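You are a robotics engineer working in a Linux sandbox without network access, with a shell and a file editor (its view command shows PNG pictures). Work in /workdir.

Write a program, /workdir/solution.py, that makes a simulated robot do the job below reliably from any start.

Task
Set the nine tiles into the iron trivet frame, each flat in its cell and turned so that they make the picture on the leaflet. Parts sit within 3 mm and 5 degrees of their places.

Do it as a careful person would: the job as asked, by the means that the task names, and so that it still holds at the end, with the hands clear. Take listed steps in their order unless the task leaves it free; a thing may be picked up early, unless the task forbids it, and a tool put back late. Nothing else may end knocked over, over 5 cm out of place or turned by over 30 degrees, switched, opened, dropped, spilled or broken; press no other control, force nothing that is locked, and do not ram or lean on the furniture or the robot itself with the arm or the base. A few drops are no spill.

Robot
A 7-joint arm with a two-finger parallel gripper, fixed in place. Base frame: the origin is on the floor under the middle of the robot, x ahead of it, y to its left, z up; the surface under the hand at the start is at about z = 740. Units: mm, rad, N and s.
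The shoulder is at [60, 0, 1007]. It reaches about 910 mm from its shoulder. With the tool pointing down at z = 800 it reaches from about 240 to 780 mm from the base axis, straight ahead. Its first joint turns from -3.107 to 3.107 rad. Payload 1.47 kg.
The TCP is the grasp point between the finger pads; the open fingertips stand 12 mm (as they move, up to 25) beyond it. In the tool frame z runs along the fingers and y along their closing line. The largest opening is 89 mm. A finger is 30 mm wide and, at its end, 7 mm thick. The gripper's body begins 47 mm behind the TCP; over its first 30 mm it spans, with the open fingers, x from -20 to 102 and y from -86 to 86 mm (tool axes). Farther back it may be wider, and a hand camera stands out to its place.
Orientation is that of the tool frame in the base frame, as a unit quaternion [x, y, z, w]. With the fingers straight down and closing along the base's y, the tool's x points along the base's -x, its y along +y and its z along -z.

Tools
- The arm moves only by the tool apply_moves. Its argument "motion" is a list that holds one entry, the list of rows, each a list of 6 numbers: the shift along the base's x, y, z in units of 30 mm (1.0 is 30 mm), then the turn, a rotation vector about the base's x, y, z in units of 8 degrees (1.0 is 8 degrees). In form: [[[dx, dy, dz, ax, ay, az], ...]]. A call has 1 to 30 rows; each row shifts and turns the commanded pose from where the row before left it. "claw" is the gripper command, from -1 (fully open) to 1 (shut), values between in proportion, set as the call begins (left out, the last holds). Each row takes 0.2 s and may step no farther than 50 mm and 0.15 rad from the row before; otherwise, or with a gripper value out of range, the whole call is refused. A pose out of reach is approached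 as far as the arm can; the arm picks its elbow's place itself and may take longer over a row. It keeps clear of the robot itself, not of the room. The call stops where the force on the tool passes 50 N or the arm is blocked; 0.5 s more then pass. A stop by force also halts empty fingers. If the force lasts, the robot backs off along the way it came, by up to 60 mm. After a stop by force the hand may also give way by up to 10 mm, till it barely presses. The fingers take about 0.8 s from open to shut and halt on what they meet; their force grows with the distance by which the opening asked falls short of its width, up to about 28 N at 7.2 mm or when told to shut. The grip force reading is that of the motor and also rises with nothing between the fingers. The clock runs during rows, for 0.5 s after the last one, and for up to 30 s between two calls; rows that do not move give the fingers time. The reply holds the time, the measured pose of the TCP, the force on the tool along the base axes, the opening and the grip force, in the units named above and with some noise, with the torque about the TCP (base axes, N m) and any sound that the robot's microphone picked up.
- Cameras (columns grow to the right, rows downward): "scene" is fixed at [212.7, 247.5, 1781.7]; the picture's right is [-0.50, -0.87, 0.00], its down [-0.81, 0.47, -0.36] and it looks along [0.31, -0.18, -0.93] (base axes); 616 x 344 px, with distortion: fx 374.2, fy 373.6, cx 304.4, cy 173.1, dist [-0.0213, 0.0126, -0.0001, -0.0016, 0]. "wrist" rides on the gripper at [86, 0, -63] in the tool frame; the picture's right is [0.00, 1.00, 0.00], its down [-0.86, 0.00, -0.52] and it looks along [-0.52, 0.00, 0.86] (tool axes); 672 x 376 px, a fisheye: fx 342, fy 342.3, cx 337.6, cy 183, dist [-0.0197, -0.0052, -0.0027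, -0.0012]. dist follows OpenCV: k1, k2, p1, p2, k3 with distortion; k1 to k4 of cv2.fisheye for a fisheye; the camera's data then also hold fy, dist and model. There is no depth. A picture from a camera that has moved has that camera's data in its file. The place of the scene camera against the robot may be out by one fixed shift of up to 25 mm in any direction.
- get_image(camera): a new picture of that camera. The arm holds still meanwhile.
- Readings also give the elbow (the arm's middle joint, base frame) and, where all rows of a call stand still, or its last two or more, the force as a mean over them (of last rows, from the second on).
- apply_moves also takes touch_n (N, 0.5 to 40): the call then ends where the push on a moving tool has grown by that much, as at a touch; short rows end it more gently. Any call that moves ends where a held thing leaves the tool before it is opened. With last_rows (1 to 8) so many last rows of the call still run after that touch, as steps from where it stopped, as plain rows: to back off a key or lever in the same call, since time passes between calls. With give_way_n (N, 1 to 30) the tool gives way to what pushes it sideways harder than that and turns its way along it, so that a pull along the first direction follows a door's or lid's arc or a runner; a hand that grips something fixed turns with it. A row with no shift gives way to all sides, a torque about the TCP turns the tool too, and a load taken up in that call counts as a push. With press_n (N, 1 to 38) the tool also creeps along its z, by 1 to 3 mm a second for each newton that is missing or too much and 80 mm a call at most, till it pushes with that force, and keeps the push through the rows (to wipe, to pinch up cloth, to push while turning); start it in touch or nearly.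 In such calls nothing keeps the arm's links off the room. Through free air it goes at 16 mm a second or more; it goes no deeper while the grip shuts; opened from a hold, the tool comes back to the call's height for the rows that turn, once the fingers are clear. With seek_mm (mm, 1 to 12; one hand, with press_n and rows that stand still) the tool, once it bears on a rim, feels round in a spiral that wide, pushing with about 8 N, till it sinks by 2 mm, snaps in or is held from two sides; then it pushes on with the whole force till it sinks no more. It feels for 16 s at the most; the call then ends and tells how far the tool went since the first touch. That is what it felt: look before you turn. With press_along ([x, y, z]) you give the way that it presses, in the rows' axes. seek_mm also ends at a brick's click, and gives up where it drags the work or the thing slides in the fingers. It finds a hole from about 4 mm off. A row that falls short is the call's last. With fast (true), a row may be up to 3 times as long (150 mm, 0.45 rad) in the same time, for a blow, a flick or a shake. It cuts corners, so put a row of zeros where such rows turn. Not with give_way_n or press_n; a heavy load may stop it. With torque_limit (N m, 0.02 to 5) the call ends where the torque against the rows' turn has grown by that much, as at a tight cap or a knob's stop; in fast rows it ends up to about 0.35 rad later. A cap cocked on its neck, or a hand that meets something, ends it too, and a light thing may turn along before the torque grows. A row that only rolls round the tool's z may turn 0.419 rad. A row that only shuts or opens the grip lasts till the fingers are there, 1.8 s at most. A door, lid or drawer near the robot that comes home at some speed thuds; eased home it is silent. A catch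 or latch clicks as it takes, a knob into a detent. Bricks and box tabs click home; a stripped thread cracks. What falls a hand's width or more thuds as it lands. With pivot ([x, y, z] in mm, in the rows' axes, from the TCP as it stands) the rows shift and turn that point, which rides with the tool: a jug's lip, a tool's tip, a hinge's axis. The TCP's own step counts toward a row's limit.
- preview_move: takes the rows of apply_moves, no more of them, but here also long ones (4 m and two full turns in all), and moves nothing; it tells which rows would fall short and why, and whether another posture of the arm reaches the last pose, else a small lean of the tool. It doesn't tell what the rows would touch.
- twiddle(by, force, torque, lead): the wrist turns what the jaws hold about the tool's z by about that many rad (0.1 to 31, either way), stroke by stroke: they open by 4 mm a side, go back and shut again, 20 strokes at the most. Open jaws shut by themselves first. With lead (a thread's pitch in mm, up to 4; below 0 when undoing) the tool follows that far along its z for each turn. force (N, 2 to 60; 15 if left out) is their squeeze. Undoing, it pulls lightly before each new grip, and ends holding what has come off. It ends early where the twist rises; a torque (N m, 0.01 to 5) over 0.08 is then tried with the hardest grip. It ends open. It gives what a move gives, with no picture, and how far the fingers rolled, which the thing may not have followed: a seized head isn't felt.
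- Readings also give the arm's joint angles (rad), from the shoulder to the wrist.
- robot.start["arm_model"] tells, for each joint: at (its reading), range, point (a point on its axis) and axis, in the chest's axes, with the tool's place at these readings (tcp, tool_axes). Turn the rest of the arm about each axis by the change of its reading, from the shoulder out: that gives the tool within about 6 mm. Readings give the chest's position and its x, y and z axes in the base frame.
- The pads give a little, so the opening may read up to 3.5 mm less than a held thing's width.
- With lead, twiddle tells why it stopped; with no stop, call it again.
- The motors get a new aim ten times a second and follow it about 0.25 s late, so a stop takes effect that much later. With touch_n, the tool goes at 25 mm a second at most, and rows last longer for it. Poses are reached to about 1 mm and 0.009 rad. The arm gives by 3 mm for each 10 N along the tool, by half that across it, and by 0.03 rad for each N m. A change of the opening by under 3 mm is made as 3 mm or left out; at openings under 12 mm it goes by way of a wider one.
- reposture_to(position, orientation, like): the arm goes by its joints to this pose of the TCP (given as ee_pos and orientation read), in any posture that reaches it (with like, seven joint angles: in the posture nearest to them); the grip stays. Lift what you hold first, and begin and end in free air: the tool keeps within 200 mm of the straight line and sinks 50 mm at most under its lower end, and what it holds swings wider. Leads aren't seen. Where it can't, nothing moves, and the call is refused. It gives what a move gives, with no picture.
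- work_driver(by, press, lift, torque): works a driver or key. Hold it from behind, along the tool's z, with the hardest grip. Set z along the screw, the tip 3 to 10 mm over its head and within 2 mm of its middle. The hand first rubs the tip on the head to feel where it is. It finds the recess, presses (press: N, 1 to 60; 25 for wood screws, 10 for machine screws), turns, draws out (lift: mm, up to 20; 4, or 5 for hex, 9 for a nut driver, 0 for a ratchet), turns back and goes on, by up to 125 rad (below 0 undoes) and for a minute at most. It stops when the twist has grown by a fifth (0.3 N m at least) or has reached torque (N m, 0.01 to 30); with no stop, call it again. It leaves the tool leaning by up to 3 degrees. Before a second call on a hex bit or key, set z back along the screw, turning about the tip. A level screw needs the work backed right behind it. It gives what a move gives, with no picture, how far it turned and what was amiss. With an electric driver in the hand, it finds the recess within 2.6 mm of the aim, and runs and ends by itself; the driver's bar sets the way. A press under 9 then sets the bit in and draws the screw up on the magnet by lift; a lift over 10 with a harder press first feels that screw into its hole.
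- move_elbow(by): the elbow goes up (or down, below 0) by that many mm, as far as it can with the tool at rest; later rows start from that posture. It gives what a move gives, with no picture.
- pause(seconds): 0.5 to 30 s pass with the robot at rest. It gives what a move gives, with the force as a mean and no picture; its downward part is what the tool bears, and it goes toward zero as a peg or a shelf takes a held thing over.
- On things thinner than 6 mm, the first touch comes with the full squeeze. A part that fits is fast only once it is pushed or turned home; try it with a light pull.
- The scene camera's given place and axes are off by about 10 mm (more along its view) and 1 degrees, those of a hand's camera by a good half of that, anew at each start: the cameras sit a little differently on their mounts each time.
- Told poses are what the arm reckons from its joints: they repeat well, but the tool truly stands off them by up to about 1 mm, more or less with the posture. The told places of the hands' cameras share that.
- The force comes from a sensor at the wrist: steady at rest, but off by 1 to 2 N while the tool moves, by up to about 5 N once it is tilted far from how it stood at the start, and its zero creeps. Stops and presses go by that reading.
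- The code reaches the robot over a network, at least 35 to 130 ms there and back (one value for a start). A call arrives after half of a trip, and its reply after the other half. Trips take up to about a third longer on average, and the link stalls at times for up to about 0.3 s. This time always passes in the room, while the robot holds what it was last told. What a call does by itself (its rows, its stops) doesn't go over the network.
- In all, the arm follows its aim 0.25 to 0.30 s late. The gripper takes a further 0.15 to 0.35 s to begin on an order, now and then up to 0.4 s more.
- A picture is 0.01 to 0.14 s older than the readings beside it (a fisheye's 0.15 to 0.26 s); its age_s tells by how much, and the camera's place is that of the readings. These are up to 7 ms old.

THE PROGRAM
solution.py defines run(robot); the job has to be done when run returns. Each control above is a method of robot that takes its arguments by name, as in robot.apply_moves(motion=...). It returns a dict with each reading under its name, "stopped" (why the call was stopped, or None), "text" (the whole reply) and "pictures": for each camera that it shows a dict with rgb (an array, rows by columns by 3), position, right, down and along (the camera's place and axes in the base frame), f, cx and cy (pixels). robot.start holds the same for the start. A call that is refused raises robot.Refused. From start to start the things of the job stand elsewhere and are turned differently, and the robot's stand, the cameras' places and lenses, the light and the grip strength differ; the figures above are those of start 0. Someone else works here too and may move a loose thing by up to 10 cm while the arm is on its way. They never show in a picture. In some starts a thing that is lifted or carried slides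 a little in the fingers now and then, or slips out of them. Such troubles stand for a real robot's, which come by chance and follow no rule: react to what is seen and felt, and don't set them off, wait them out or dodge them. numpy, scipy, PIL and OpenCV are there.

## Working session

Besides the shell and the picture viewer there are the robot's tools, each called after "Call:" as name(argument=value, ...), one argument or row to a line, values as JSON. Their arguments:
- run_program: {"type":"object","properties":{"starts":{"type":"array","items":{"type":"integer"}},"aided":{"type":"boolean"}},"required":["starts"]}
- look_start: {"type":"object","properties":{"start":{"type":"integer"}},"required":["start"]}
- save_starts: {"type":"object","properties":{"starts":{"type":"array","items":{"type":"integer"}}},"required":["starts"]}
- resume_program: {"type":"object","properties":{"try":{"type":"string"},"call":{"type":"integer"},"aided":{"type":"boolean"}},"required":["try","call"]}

Start 0 reads:
t: 0.0
ee_pos: [478.2, -223.1, 1014.1]
orientation: [0.0, 1.0, 0.0, 0.001]
ft_force: [0.0, 0.0, 0.0]
moment: [0.0, 0.0, 0.0]
opening: 88.8
finger_force: 0.1
joint angles: [-0.447, -0.012, -0.042, 1.918, 0.0, 1.234, 2.653]
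elbow: [103.0, -22.8, 1301.2]
chest position: [0.1, 0.0, 1006.9]
chest axes: [[1.0, -0.0002, 0.0], [0.0002, 1.0, 0.0], [0.0, 0.0, 1.0]]
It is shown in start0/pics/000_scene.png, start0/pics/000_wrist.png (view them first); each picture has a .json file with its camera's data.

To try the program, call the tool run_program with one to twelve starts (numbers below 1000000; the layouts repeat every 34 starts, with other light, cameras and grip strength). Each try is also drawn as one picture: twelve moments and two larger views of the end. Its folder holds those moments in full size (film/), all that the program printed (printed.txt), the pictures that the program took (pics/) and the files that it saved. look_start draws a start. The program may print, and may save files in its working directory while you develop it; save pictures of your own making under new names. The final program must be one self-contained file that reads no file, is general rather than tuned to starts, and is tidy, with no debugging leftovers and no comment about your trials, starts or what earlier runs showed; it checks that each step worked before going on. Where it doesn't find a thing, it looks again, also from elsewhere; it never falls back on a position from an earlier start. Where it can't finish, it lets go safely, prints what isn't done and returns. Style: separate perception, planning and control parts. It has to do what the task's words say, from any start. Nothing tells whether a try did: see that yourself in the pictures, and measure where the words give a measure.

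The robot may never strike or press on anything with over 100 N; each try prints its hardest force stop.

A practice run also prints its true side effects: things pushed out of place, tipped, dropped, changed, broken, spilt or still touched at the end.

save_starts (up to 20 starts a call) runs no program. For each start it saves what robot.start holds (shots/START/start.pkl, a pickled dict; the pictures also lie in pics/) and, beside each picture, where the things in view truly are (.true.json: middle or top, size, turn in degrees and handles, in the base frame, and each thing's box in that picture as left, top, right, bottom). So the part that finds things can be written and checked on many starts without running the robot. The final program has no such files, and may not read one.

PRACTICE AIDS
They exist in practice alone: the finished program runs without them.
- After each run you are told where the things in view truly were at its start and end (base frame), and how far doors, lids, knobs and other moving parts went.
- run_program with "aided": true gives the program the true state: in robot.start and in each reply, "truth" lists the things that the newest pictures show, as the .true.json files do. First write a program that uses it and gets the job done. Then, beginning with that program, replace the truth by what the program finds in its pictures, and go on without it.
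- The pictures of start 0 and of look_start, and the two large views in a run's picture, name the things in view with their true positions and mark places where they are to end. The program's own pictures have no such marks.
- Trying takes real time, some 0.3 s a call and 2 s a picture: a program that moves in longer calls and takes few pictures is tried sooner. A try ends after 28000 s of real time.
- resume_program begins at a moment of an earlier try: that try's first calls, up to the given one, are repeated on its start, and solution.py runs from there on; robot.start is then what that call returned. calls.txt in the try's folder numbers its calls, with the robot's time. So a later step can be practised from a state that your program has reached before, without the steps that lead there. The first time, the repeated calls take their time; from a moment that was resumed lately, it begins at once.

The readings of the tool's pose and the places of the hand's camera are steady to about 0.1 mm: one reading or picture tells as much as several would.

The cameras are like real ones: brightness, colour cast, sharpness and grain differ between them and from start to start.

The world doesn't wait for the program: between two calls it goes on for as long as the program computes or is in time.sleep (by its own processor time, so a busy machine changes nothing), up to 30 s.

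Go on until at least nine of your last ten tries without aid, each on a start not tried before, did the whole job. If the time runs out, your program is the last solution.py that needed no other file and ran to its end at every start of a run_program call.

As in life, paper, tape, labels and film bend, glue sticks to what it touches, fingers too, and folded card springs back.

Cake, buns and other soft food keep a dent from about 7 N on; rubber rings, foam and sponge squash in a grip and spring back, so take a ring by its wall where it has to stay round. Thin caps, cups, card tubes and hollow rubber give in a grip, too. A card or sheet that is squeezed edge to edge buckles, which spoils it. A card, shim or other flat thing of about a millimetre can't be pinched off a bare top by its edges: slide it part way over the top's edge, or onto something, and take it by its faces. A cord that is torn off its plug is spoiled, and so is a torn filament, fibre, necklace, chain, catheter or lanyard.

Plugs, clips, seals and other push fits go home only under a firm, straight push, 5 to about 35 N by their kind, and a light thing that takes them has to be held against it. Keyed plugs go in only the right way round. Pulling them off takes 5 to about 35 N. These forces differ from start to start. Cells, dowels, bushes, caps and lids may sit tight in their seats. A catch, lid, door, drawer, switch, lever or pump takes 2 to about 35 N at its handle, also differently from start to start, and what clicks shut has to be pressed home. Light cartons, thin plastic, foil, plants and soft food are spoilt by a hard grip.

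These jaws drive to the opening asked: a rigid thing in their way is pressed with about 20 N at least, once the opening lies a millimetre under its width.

```bash
cd /workdir; ls -laR . | head -50; cat start0/pics/*.json; nproc; python3 -c "import cv2, numpy, scipy; print(cv2.__version__, numpy.__version__, scipy.__version__)"; python3 --version; pip list 2>/dev/null
```

```text
.:
total 16
drwxr-xr-x  4 agent agent 4096 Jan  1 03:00 .
drwxr-xr-x 22 root  root  4096 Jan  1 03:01 ..
drwxr-xr-x  2 agent agent 4096 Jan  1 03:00 pics
drwxr-xr-x  3 agent agent 4096 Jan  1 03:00 start0

./pics:
total 8
drwxr-xr-x 2 agent agent 4096 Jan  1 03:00 .
drwxr-xr-x 4 agent agent 4096 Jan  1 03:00 ..

./start0:
total 12
drwxr-xr-x 3 agent agent 4096 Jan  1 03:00 .
drwxr-xr-x 4 agent agent 4096 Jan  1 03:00 ..
drwxr-xr-x 2 agent agent 4096 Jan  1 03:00 pics

./start0/pics:
total 688
drwxr-xr-x 2 agent agent   4096 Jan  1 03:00 .
drwxr-xr-x 3 agent agent   4096 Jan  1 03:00 ..
-rw-r--r-- 1 agent agent    277 Jan  1  1970 000_scene.json
-rw-r--r-- 1 agent agent 347228 Jan  1  1970 000_scene.png
-rw-r--r-- 1 agent agent    273 Jan  1  1970 000_wrist.json
-rw-r--r-- 1 agent agent 338147 Jan  1  1970 000_wrist.png
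{"position": [212.7, 247.5, 1781.7], "right": [-0.5008, -0.8655, 0.0], "down": [-0.8072, 0.4671, -0.3611], "along": [0.3125, -0.1808, -0.9325], "f": 374.2, "cx": 304.4, "cy": 173.1, "fy": 373.6, "dist": [-0.0213, 0.0126, -0.0001, -0.0016, 0], "model": "radial", "age_s": 0.089}{"position": [392.7, -222.0, 1077.0], "right": [0.0001, 1.0, -0.0001], "down": [0.8554, -0.0001, 0.518], "along": [0.518, -0.0002, -0.8554], "f": 342.0, "cx": 337.6, "cy": 183.0, "fy": 342.3, "dist": [-0.0197, -0.0052, -0.0027, -0.0012], "model": "fisheye", "age_s": 0.215}2
4.12.0 2.3.5 1.16.1
Python 3.13.15
```

View /workdir/start0/pics/000_scene.png

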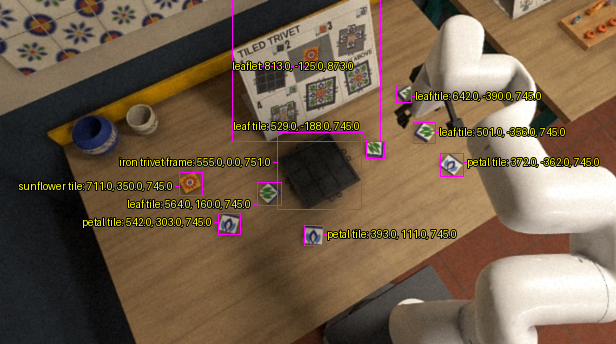

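View /workdir/start0/pics/000_wrist.png

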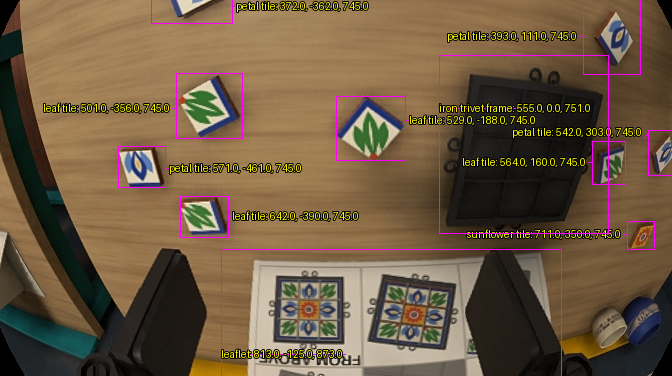

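Call:
save_starts(
  starts=[0,1,2,3,4,5,6,7,8,9,10,11,12,13,14,15,16,17,18,19],
)

```text
shots/0: start.pkl, pics/000_scene.true.json, pics/000_wrist.true.json
shots/1: start.pkl, pics/000_scene.true.json, pics/000_wrist.true.json
shots/2: start.pkl, pics/000_scene.true.json, pics/000_wrist.true.json
shots/3: start.pkl, pics/000_scene.true.json, pics/000_wrist.true.json
shots/4: start.pkl, pics/000_scene.true.json, pics/000_wrist.true.json
shots/5: start.pkl, pics/000_scene.true.json, pics/000_wrist.true.json
shots/6: start.pkl, pics/000_scene.true.json, pics/000_wrist.true.json
shots/7: start.pkl, pics/000_scene.true.json, pics/000_wrist.true.json
shots/8: start.pkl, pics/000_scene.true.json, pics/000_wrist.true.json
shots/9: start.pkl, pics/000_scene.true.json, pics/000_wrist.true.json
shots/10: start.pkl, pics/000_scene.true.json, pics/000_wrist.true.json
shots/11: start.pkl, pics/000_scene.true.json, pics/000_wrist.true.json
shots/12: start.pkl, pics/000_scene.true.json, pics/000_wrist.true.json
shots/13: start.pkl, pics/000_scene.true.json, pics/000_wrist.true.json
shots/14: start.pkl, pics/000_scene.true.json, pics/000_wrist.true.json
shots/15: start.pkl, pics/000_scene.true.json, pics/000_wrist.true.json
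shots/16: start.pkl, pics/000_scene.true.json, pics/000_wrist.true.json
shots/17: start.pkl, pics/000_scene.true.json, pics/000_wrist.true.json
shots/18: start.pkl, pics/000_scene.true.json, pics/000_wrist.true.json
shots/19: start.pkl, pics/000_scene.true.json, pics/000_wrist.true.json
```

Call:
look_start(
  start=1,
)

```text
t: 0.0
ee_pos: [322.1, -284.5, 1060.9]
orientation: [0.0, 1.0, 0.0, 0.0]
ft_force: [0.0, 0.0, 0.0]
moment: [0.0, 0.0, 0.0]
opening: 88.8
finger_force: 0.0
joint angles: [-0.836, -0.312, 0.009, 2.089, 0.002, 1.365, 2.314]
elbow: [33.0, 29.9, 1302.0]
chest position: [0.0, -0.0, 1007.1]
chest axes: [[1.0, 0.0, 0.0], [0.0, 1.0, 0.0], [0.0, 0.0, 1.0]]
pictures: runs/002_start1/pics/000_scene.png, runs/002_start1/pics/000_wrist.png
```

Call:
save_starts(
  starts=[20,21,22,23,24,25,26,27,28,29,30,31,32,33],
)

```text
shots/20: start.pkl, pics/000_scene.true.json, pics/000_wrist.true.json
shots/21: start.pkl, pics/000_scene.true.json, pics/000_wrist.true.json
shots/22: start.pkl, pics/000_scene.true.json, pics/000_wrist.true.json
shots/23: start.pkl, pics/000_scene.true.json, pics/000_wrist.true.json
shots/24: start.pkl, pics/000_scene.true.json, pics/000_wrist.true.json
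shots/25: start.pkl, pics/000_scene.true.json, pics/000_wrist.true.json
shots/26: start.pkl, pics/000_scene.true.json, pics/000_wrist.true.json
shots/27: start.pkl, pics/000_scene.true.json, pics/000_wrist.true.json
shots/28: start.pkl, pics/000_scene.true.json, pics/000_wrist.true.json
shots/29: start.pkl, pics/000_scene.true.json, pics/000_wrist.true.json
shots/30: start.pkl, pics/000_scene.true.json, pics/000_wrist.true.json
shots/31: start.pkl, pics/000_scene.true.json, pics/000_wrist.true.json
shots/32: start.pkl, pics/000_scene.true.json, pics/000_wrist.true.json
shots/33: start.pkl, pics/000_scene.true.json, pics/000_wrist.true.json
```

```bash
cd /workdir; ls -R shots/0; cat shots/0/pics/*.true.json; python3 -c "
import pickle
d=pickle.load(open('shots/0/start.pkl','rb'))
for k,v in d.items():
    if k=='pictures':
        for c,p in v.items():
            print(c,{a:(b.shape if hasattr(b,'shape') else b) for a,b in p.items()})
    else: print(k,':',v)
"
```

```text
shots/0:
pics
start.pkl

shots/0/pics:
000_scene.json
000_scene.png
000_scene.true.json
000_wrist.json
000_wrist.png
000_wrist.true.json
{"time_s": 0.0, "things": [{"name": "sunflower tile", "centre": [711.0, 350.0, 745.0], "size": [50.0, 50.0, 11.0], "yaw": 1.0, "tilt": 0, "foot_top_z": [740.0, 751.0], "box": [179, 172, 202, 195]}, {"name": "petal tile", "centre": [372.0, -362.0, 745.0], "size": [50.0, 50.0, 11.0], "yaw": -162.0, "tilt": 0, "foot_top_z": [740.0, 751.0], "box": [440, 153, 463, 176]}, {"name": "petal tile", "centre": [393.0, 111.0, 745.0], "size": [50.0, 50.0, 11.0], "yaw": -125.0, "tilt": 0, "foot_top_z": [740.0, 751.0], "box": [304, 225, 323, 245]}, {"name": "petal tile", "centre": [571.0, -461.0, 745.0], "size": [50.0, 50.0, 11.0], "yaw": -89.0, "tilt": 0, "foot_top_z": [740.0, 751.0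]}, {"name": "petal tile", "centre": [542.0, 303.0, 745.0], "size": [50.0, 50.0, 11.0], "yaw": -133.0, "tilt": 0, "foot_top_z": [740.0, 751.0], "box": [218, 213, 240, 234]}, {"name": "leaf tile", "centre": [564.0, 160.0, 745.0], "size": [50.0, 50.0, 11.0], "yaw": 106.0, "tilt": 0, "foot_top_z": [740.0, 751.0], "box": [257, 182, 281, 205]}, {"name": "leaf tile", "centre": [529.0, -188.0, 745.0], "size": [50.0, 50.0, 11.0], "yaw": 54.0, "tilt": 0, "foot_top_z": [740.0, 751.0], "box": [366, 141, 384, 158]}, {"name": "leaf tile", "centre": [501.0, -356.0, 745.0], "size": [50.0, 50.0, 11.0], "yaw": -67.0, "tilt": 0, "foot_top_z": [740.0, 751.0], "box": [413, 122, 435, 143]}, {"name": "leaf tile", "centre": [642.0, -390.0, 745.0], "size": [50.0, 50.0, 11.0], "yaw": -85.0, "tilt": 0, "foot_top_z": [740.0, 751.0], "box": [396, 85, 411, 102]}, {"name": "iron trivet frame", "centre": [555.0, 0.0, 751.0], "size": [213.0, 213.0, 23.0], "yaw": -90.0, "tilt": 0, "foot_top_z": [740.0, 763.0], "box": [277, 132, 361, 209]}, {"name": "leaflet", "centre": [813.0, -125.0, 873.0], "size": [420.0, 193.0, 265.0], "yaw": -90.0, "tilt": 0, "foot_top_z": [740.0, 1005.0], "box": [232, -5, 380, 141]}]}{"time_s": 0.0, "things": [{"name": "sunflower tile", "centre": [711.0, 350.0, 745.0], "size": [50.0, 50.0, 11.0], "yaw": 1.0, "tilt": 0, "foot_top_z": [740.0, 751.0], "box": [627, 221, 654, 249]}, {"name": "petal tile", "centre": [372.0, -362.0, 745.0], "size": [50.0, 50.0, 11.0], "yaw": -162.0, "tilt": 0, "foot_top_z": [740.0, 751.0], "box": [151, -53, 232, 23]}, {"name": "petal tile", "centre": [393.0, 111.0, 745.0], "size": [50.0, 50.0, 11.0], "yaw": -125.0, "tilt": 0, "foot_top_z": [740.0, 751.0], "box": [583, -1, 640, 74]}, {"name": "petal tile", "centre": [571.0, -461.0, 745.0], "size": [50.0,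 50.0, 11.0], "yaw": -89.0, "tilt": 0, "foot_top_z": [740.0, 751.0], "box": [118, 146, 165, 187]}, {"name": "petal tile", "centre": [542.0, 303.0, 745.0], "size": [50.0, 50.0, 11.0], "yaw": -133.0, "tilt": 0, "foot_top_z": [740.0, 751.0], "box": [648, 130, 673, 175]}, {"name": "leaf tile", "centre": [564.0, 160.0, 745.0], "size": [50.0, 50.0, 11.0], "yaw": 106.0, "tilt": 0, "foot_top_z": [740.0, 751.0], "box": [592, 141, 625, 184]}, {"name": "leaf tile", "centre": [529.0, -188.0, 745.0], "size": [50.0, 50.0, 11.0], "yaw": 54.0, "tilt": 0, "foot_top_z": [740.0, 751.0], "box": [336, 96, 405, 160]}, {"name": "leaf tile", "centre": [501.0, -356.0, 745.0], "size": [50.0, 50.0, 11.0], "yaw": -67.0, "tilt": 0, "foot_top_z": [740.0, 751.0], "box": [176, 73, 242, 138]}, {"name": "leaf tile", "centre": [642.0, -390.0, 745.0], "size": [50.0, 50.0, 11.0], "yaw": -85.0, "tilt": 0, "foot_top_z": [740.0, 751.0], "box": [180, 196, 228, 237]}, {"name": "iron trivet frame", "centre": [555.0, 0.0, 751.0], "size": [213.0, 213.0, 23.0], "yaw": -90.0, "tilt": 0, "foot_top_z": [740.0, 763.0], "box": [439, 55, 608, 233]}, {"name": "leaflet", "centre": [813.0, -125.0, 873.0], "size": [420.0, 193.0, 265.0], "yaw": -90.0, "tilt": 0, "foot_top_z": [740.0, 1005.0], "box": [221, 249, 561, 456]}]}stopped : None
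text : t: 0.0
ee_pos: [478.2, -223.1, 1014.1]
orientation: [0.0, 1.0, 0.0, 0.001]
ft_force: [0.0, 0.0, 0.0]
moment: [0.0, 0.0, 0.0]
opening: 88.8
finger_force: 0.1
joint angles: [-0.447, -0.012, -0.042, 1.918, 0.0, 1.234, 2.653]
elbow: [103.0, -22.8, 1301.2]
chest position: [0.1, 0.0, 1006.9]
chest axes: [[1.0, -0.0002, 0.0], [0.0002, 1.0, 0.0], [0.0, 0.0, 1.0]]
t : 0.0
ee_pos : [478.2, -223.1, 1014.1]
orientation : [0.0, 1.0, 0.0, 0.001]
ft_force : [0.0, 0.0, 0.0]
moment : [0.0, 0.0, 0.0]
opening : 88.8
finger_force : 0.1
joint angles : [-0.447, -0.012, -0.042, 1.918, 0.0, 1.234, 2.653]
elbow : [103.0, -22.8, 1301.2]
chest position : [0.1, 0.0, 1006.9]
chest axes : [[1.0, -0.0002, 0.0], [0.0002, 1.0, 0.0], [0.0, 0.0, 1.0]]
scene {'position': (3,), 'right': (3,), 'down': (3,), 'along': (3,), 'f': 374.2, 'cx': 304.4, 'cy': 173.1, 'fy': 373.6, 'dist': (5,), 'model': 'radial', 'age_s': 0.089, 'rgb': (344, 616, 3)}
wrist {'position': (3,), 'right': (3,), 'down': (3,), 'along': (3,), 'f': 342.0, 'cx': 337.6, 'cy': 183.0, 'fy': 342.3, 'dist': (4,), 'model': 'fisheye', 'age_s': 0.215, 'rgb': (376, 672, 3)}
arm_model : {'at': [-0.44698, -0.01169, -0.04259, 1.91812, -0.00017, 1.2343, 2.65238], 'range': [[-3.05433, 3.05433], [-2.02458, 2.05949], [-3.05433, 3.05433], [-0.05236, 3.15905], [-3.05433, 3.05433], [-1.65806, 3.10669], [-3.05433, 3.05433]], 'point': [[60.0, 0.0, 0.0], [60.0, 0.0, 0.0], [56.9, 1.5, 293.0], [103.2, -23.2, 293.6], [411.2, -187.3, 254.0], [411.2, -187.3, 254.0], [478.3, -223.0, 157.1]], 'axis': [[0.0, 0.0, 1.0], [0.4322, 0.9018, 0.0], [-0.0106, 0.0051, 0.9999], [0.4703, 0.8825, 0.0005], [0.8334, -0.4439, -0.3293], [0.4702, 0.8826, 0.0003], [0.001, -0.0002, -1.0]], 'slides': [False, False, False, False, False, False, False], 'tcp': [478.5, -223.0, 7.3], 'tool_axes':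 [[-1.0, 0.0004, -0.001], [0.0004, 1.0, -0.0002], [0.001, -0.0002, -1.0]]}
```

View /workdir/runs/002_start1/pics/000_scene.png

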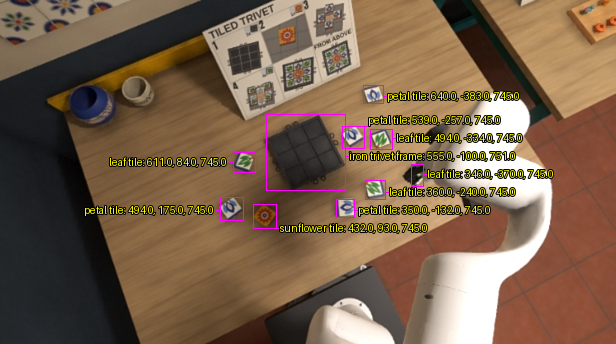

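View /workdir/runs/002_start1/pics/000_wrist.png

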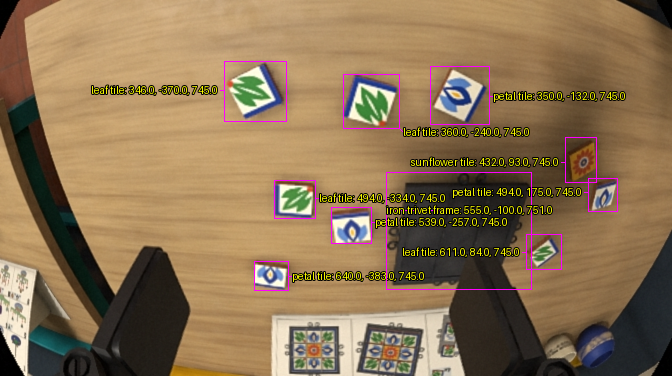

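```bash
cd /workdir; mkdir -p dev; cat > dev/mont.py <<'E'
import pickle,json,numpy as np,cv2
for cam in ['scene','wrist']:
  for g in range(3):
    ims=[]
    for s in range(g*12,min(34,g*12+12)):
        d=pickle.load(open(f'shots/{s}/start.pkl','rb'))
        im=d['pictures'][cam]['rgb'][...,::-1].copy()
        cv2.putText(im,str(s),(5,20),0,.7,(0,255,255),2)
        ims.append(im)
    while len(ims)<12: ims.append(ims[0]*0)
    cv2.imwrite(f'dev/{cam}{g}.png',np.vstack([np.hstack(ims[i:i+3]) for i in range(0,12,3)]))
for s in range(34):
    t=json.load(open(f'shots/{s}/pics/000_scene.true.json'))['things']
    d=pickle.load(open(f'shots/{s}/start.pkl','rb'))
    print(s,d['ee_pos'],d['pictures']['scene']['position'],len(t),[ (x['name'][:4],x['centre'],x['yaw'],x['size']) for x in t if 'tile' not in x['name']], set((tuple(x['size']),x['tilt'],tuple(x['foot_top_z'])) for x in t if 'tile' in x['name']))
E
python3 dev/mont.py
```

```text
0 [478.2, -223.1, 1014.1] [ 212.7  247.5 1781.7] 11 [('iron', [555.0, 0.0, 751.0], -90.0, [213.0, 213.0, 23.0]), ('leaf', [813.0, -125.0, 873.0], -90.0, [420.0, 193.0, 265.0])] {((50.0, 50.0, 11.0), 0, (740.0, 751.0))}
1 [322.1, -284.5, 1060.9] [ 280.5   16.8 1746.6] 10 [('iron', [555.0, -100.0, 751.0], -90.0, [213.0, 213.0, 23.0])] {((50.0, 50.0, 11.0), 0, (740.0, 751.0))}
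2 [413.2, -24.3, 1095.2] [ 119.1  130.7 2066.8] 10 [('iron', [555.0, -100.0, 751.0], -90.0, [213.0, 213.0, 23.0])] {((50.0, 50.0, 11.0), 0, (740.0, 751.0))}
3 [389.3, 40.7, 1085.3] [ 272.8 -426.4 2073.6] 10 [('iron', [655.0, 0.0, 751.0], -90.0, [213.0, 213.0, 23.0])] {((50.0, 50.0, 11.0), 0, (740.0, 751.0))}
4 [400.2, -183.0, 1065.5] [ 376.3   -8.3 1748.7] 9 [] {((50.0, 50.0, 11.0), 0, (740.0, 751.0))}
5 [425.6, 322.3, 1029.2] [ 169.3 -270.9 1788.2] 10 [('iron', [555.0, 0.0, 751.0], -90.0, [213.0, 213.0, 23.0])] {((50.0, 50.0, 11.0), 0, (740.0, 751.0))}
6 [325.3, 271.7, 1007.4] [ 398.9  -22.2 1745.9] 9 [] {((50.0, 50.0, 11.0), 0, (740.0, 751.0))}
7 [397.2, 156.1, 1059.0] [ 467.1 -174.1 1779.9] 9 [] {((50.0, 50.0, 11.0), 0, (740.0, 751.0))}
8 [289.8, 250.2, 1014.5] [ 271.9 -399.7 2030.6] 10 [('iron', [555.0, 50.0, 751.0], -90.0, [213.0, 213.0, 23.0])] {((50.0, 50.0, 11.0), 0, (740.0, 751.0))}
9 [435.3, 309.1, 993.3] [ 263.9 -400.8 1755. ] 9 [] {((50.0, 50.0, 11.0), 0, (740.0, 751.0))}
10 [425.8, 247.0, 1006.6] [  30.7 -791.7 1816.7] 9 [] {((50.0, 50.0, 11.0), 0, (740.0, 751.0))}
11 [371.7, 123.2, 1085.6] [  94.6   54.1 2098.5] 10 [('iron', [655.0, 50.0, 751.0], -90.0, [213.0, 213.0, 23.0])] {((50.0, 50.0, 11.0), 0, (740.0, 751.0))}
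12 [455.3, 86.3, 1087.2] [ 219.1  168.3 2046. ] 10 [('iron', [605.0, 0.0, 751.0], -90.0, [213.0, 213.0, 23.0])] {((50.0, 50.0, 11.0), 0, (740.0, 751.0))}
13 [453.3, -93.8, 989.5] [ 205.7  239.3 2058.4] 10 [('iron', [655.0, -50.0, 751.0], -90.0, [213.0, 213.0, 23.0])] {((50.0, 50.0, 11.0), 0, (740.0, 751.0))}
14 [458.6, -60.5, 1025.6] [ 288.7  233.2 1776. ] 11 [('iron', [555.0, 100.0, 751.0], -90.0, [213.0, 213.0, 23.0]), ('leaf', [838.0, 56.0, 873.0], -101.0, [420.0, 193.0, 265.0])] {((50.0, 50.0, 11.0), 0, (740.0, 751.0))}
15 [401.5, -208.0, 1071.5] [ 425.2 -172.5 1766.5] 9 [] {((50.0, 50.0, 11.0), 0, (740.0, 751.0))}
16 [315.6, 328.9, 1010.8] [ 157.  -192.5 1802.5] 9 [] {((50.0, 50.0, 11.0), 0, (740.0, 751.0))}
17 [443.7, 26.1, 1088.7] [ 407.3 -230.5 1810.2] 10 [('iron', [655.0, 0.0, 751.0], -90.0, [213.0, 213.0, 23.0])] {((50.0, 50.0, 11.0), 0, (740.0, 751.0))}
18 [457.9, -71.2, 1053.2] [ 343.6  373.4 1735.4] 10 [('iron', [555.0, 50.0, 751.0], -90.0, [213.0, 213.0, 23.0])] {((50.0, 50.0, 11.0), 0, (740.0, 751.0))}
19 [451.6, -101.9, 992.4] [ 1.6960e+02 -1.9000e+00  2.1292e+03] 10 [('iron', [605.0, -50.0, 751.0], -90.0, [213.0, 213.0, 23.0])] {((50.0, 50.0, 11.0), 0, (740.0, 751.0))}
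20 [377.0, -105.3, 1071.0] [ 344.7  235.  1750.6] 10 [('iron', [605.0, 100.0, 751.0], -90.0, [213.0, 213.0, 23.0])] {((50.0, 50.0, 11.0), 0, (740.0, 751.0))}
21 [294.4, 414.1, 1076.7] [ 357.9  -15.1 1814.6] 9 [] {((50.0, 50.0, 11.0), 0, (740.0, 751.0))}
22 [422.9, 97.3, 1087.7] [ 100.5   74.1 2034. ] 10 [('iron', [655.0, 50.0, 751.0], -90.0, [213.0, 213.0, 23.0])] {((50.0, 50.0, 11.0), 0, (740.0, 751.0))}
23 [460.6, 49.6, 1014.6] [ 337.4 -335.5 1725. ] 10 [('iron', [705.0, -100.0, 751.0], -90.0, [213.0, 213.0, 23.0])] {((50.0, 50.0, 11.0), 0, (740.0, 751.0))}
24 [447.3, -27.3, 1057.0] [ 139.4 -184.2 2095.6] 10 [('iron', [605.0, 50.0, 751.0], -90.0, [213.0, 213.0, 23.0])] {((50.0, 50.0, 11.0), 0, (740.0, 751.0))}
25 [426.7, 123.4, 1040.2] [ 361.6 -156.1 1779.2] 10 [('iron', [655.0, 50.0, 751.0], -90.0, [213.0, 213.0, 23.0])] {((50.0, 50.0, 11.0), 0, (740.0, 751.0))}
26 [471.9, -227.2, 1067.1] [ 445.8  120.2 1760.8] 10 [('iron', [705.0, -50.0, 751.0], -90.0, [213.0, 213.0, 23.0])] {((50.0, 50.0, 11.0), 0, (740.0, 751.0))}
27 [461.5, 268.6, 1017.2] [ 354.8  -27.9 1749.1] 10 [('iron', [655.0, 50.0, 751.0], -90.0, [213.0, 213.0, 23.0])] {((50.0, 50.0, 11.0), 0, (740.0, 751.0))}
28 [418.3, -198.4, 1053.5] [ 366.4   57.1 1737.6] 9 [] {((50.0, 50.0, 11.0), 0, (740.0, 751.0))}
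29 [448.7, 137.7, 1043.4] [ 476.6  129.2 1780.6] 10 [('iron', [705.0, 50.0, 751.0], -90.0, [213.0, 213.0, 23.0])] {((50.0, 50.0, 11.0), 0, (740.0, 751.0))}
30 [453.8, -88.0, 1046.7] [ 397.2  202.  1760.9] 10 [('iron', [655.0, 50.0, 751.0], -90.0, [213.0, 213.0, 23.0])] {((50.0, 50.0, 11.0), 0, (740.0, 751.0))}
31 [277.4, 291.7, 1003.5] [ 510.3  230.7 1760.5] 9 [] {((50.0, 50.0, 11.0), 0, (740.0, 751.0))}
32 [452.3, -98.0, 1002.7] [ 402.3  177.3 1741.3] 10 [('iron', [655.0, 50.0, 751.0], -90.0, [213.0, 213.0, 23.0])] {((50.0, 50.0, 11.0), 0, (740.0, 751.0))}
33 [488.2, -216.1, 1000.4] [ 368.9 -169.  1789.8] 10 [('iron', [605.0, -100.0, 751.0], -90.0, [213.0, 213.0, 23.0])] {((50.0, 50.0, 11.0), 0, (740.0, 751.0))}
```

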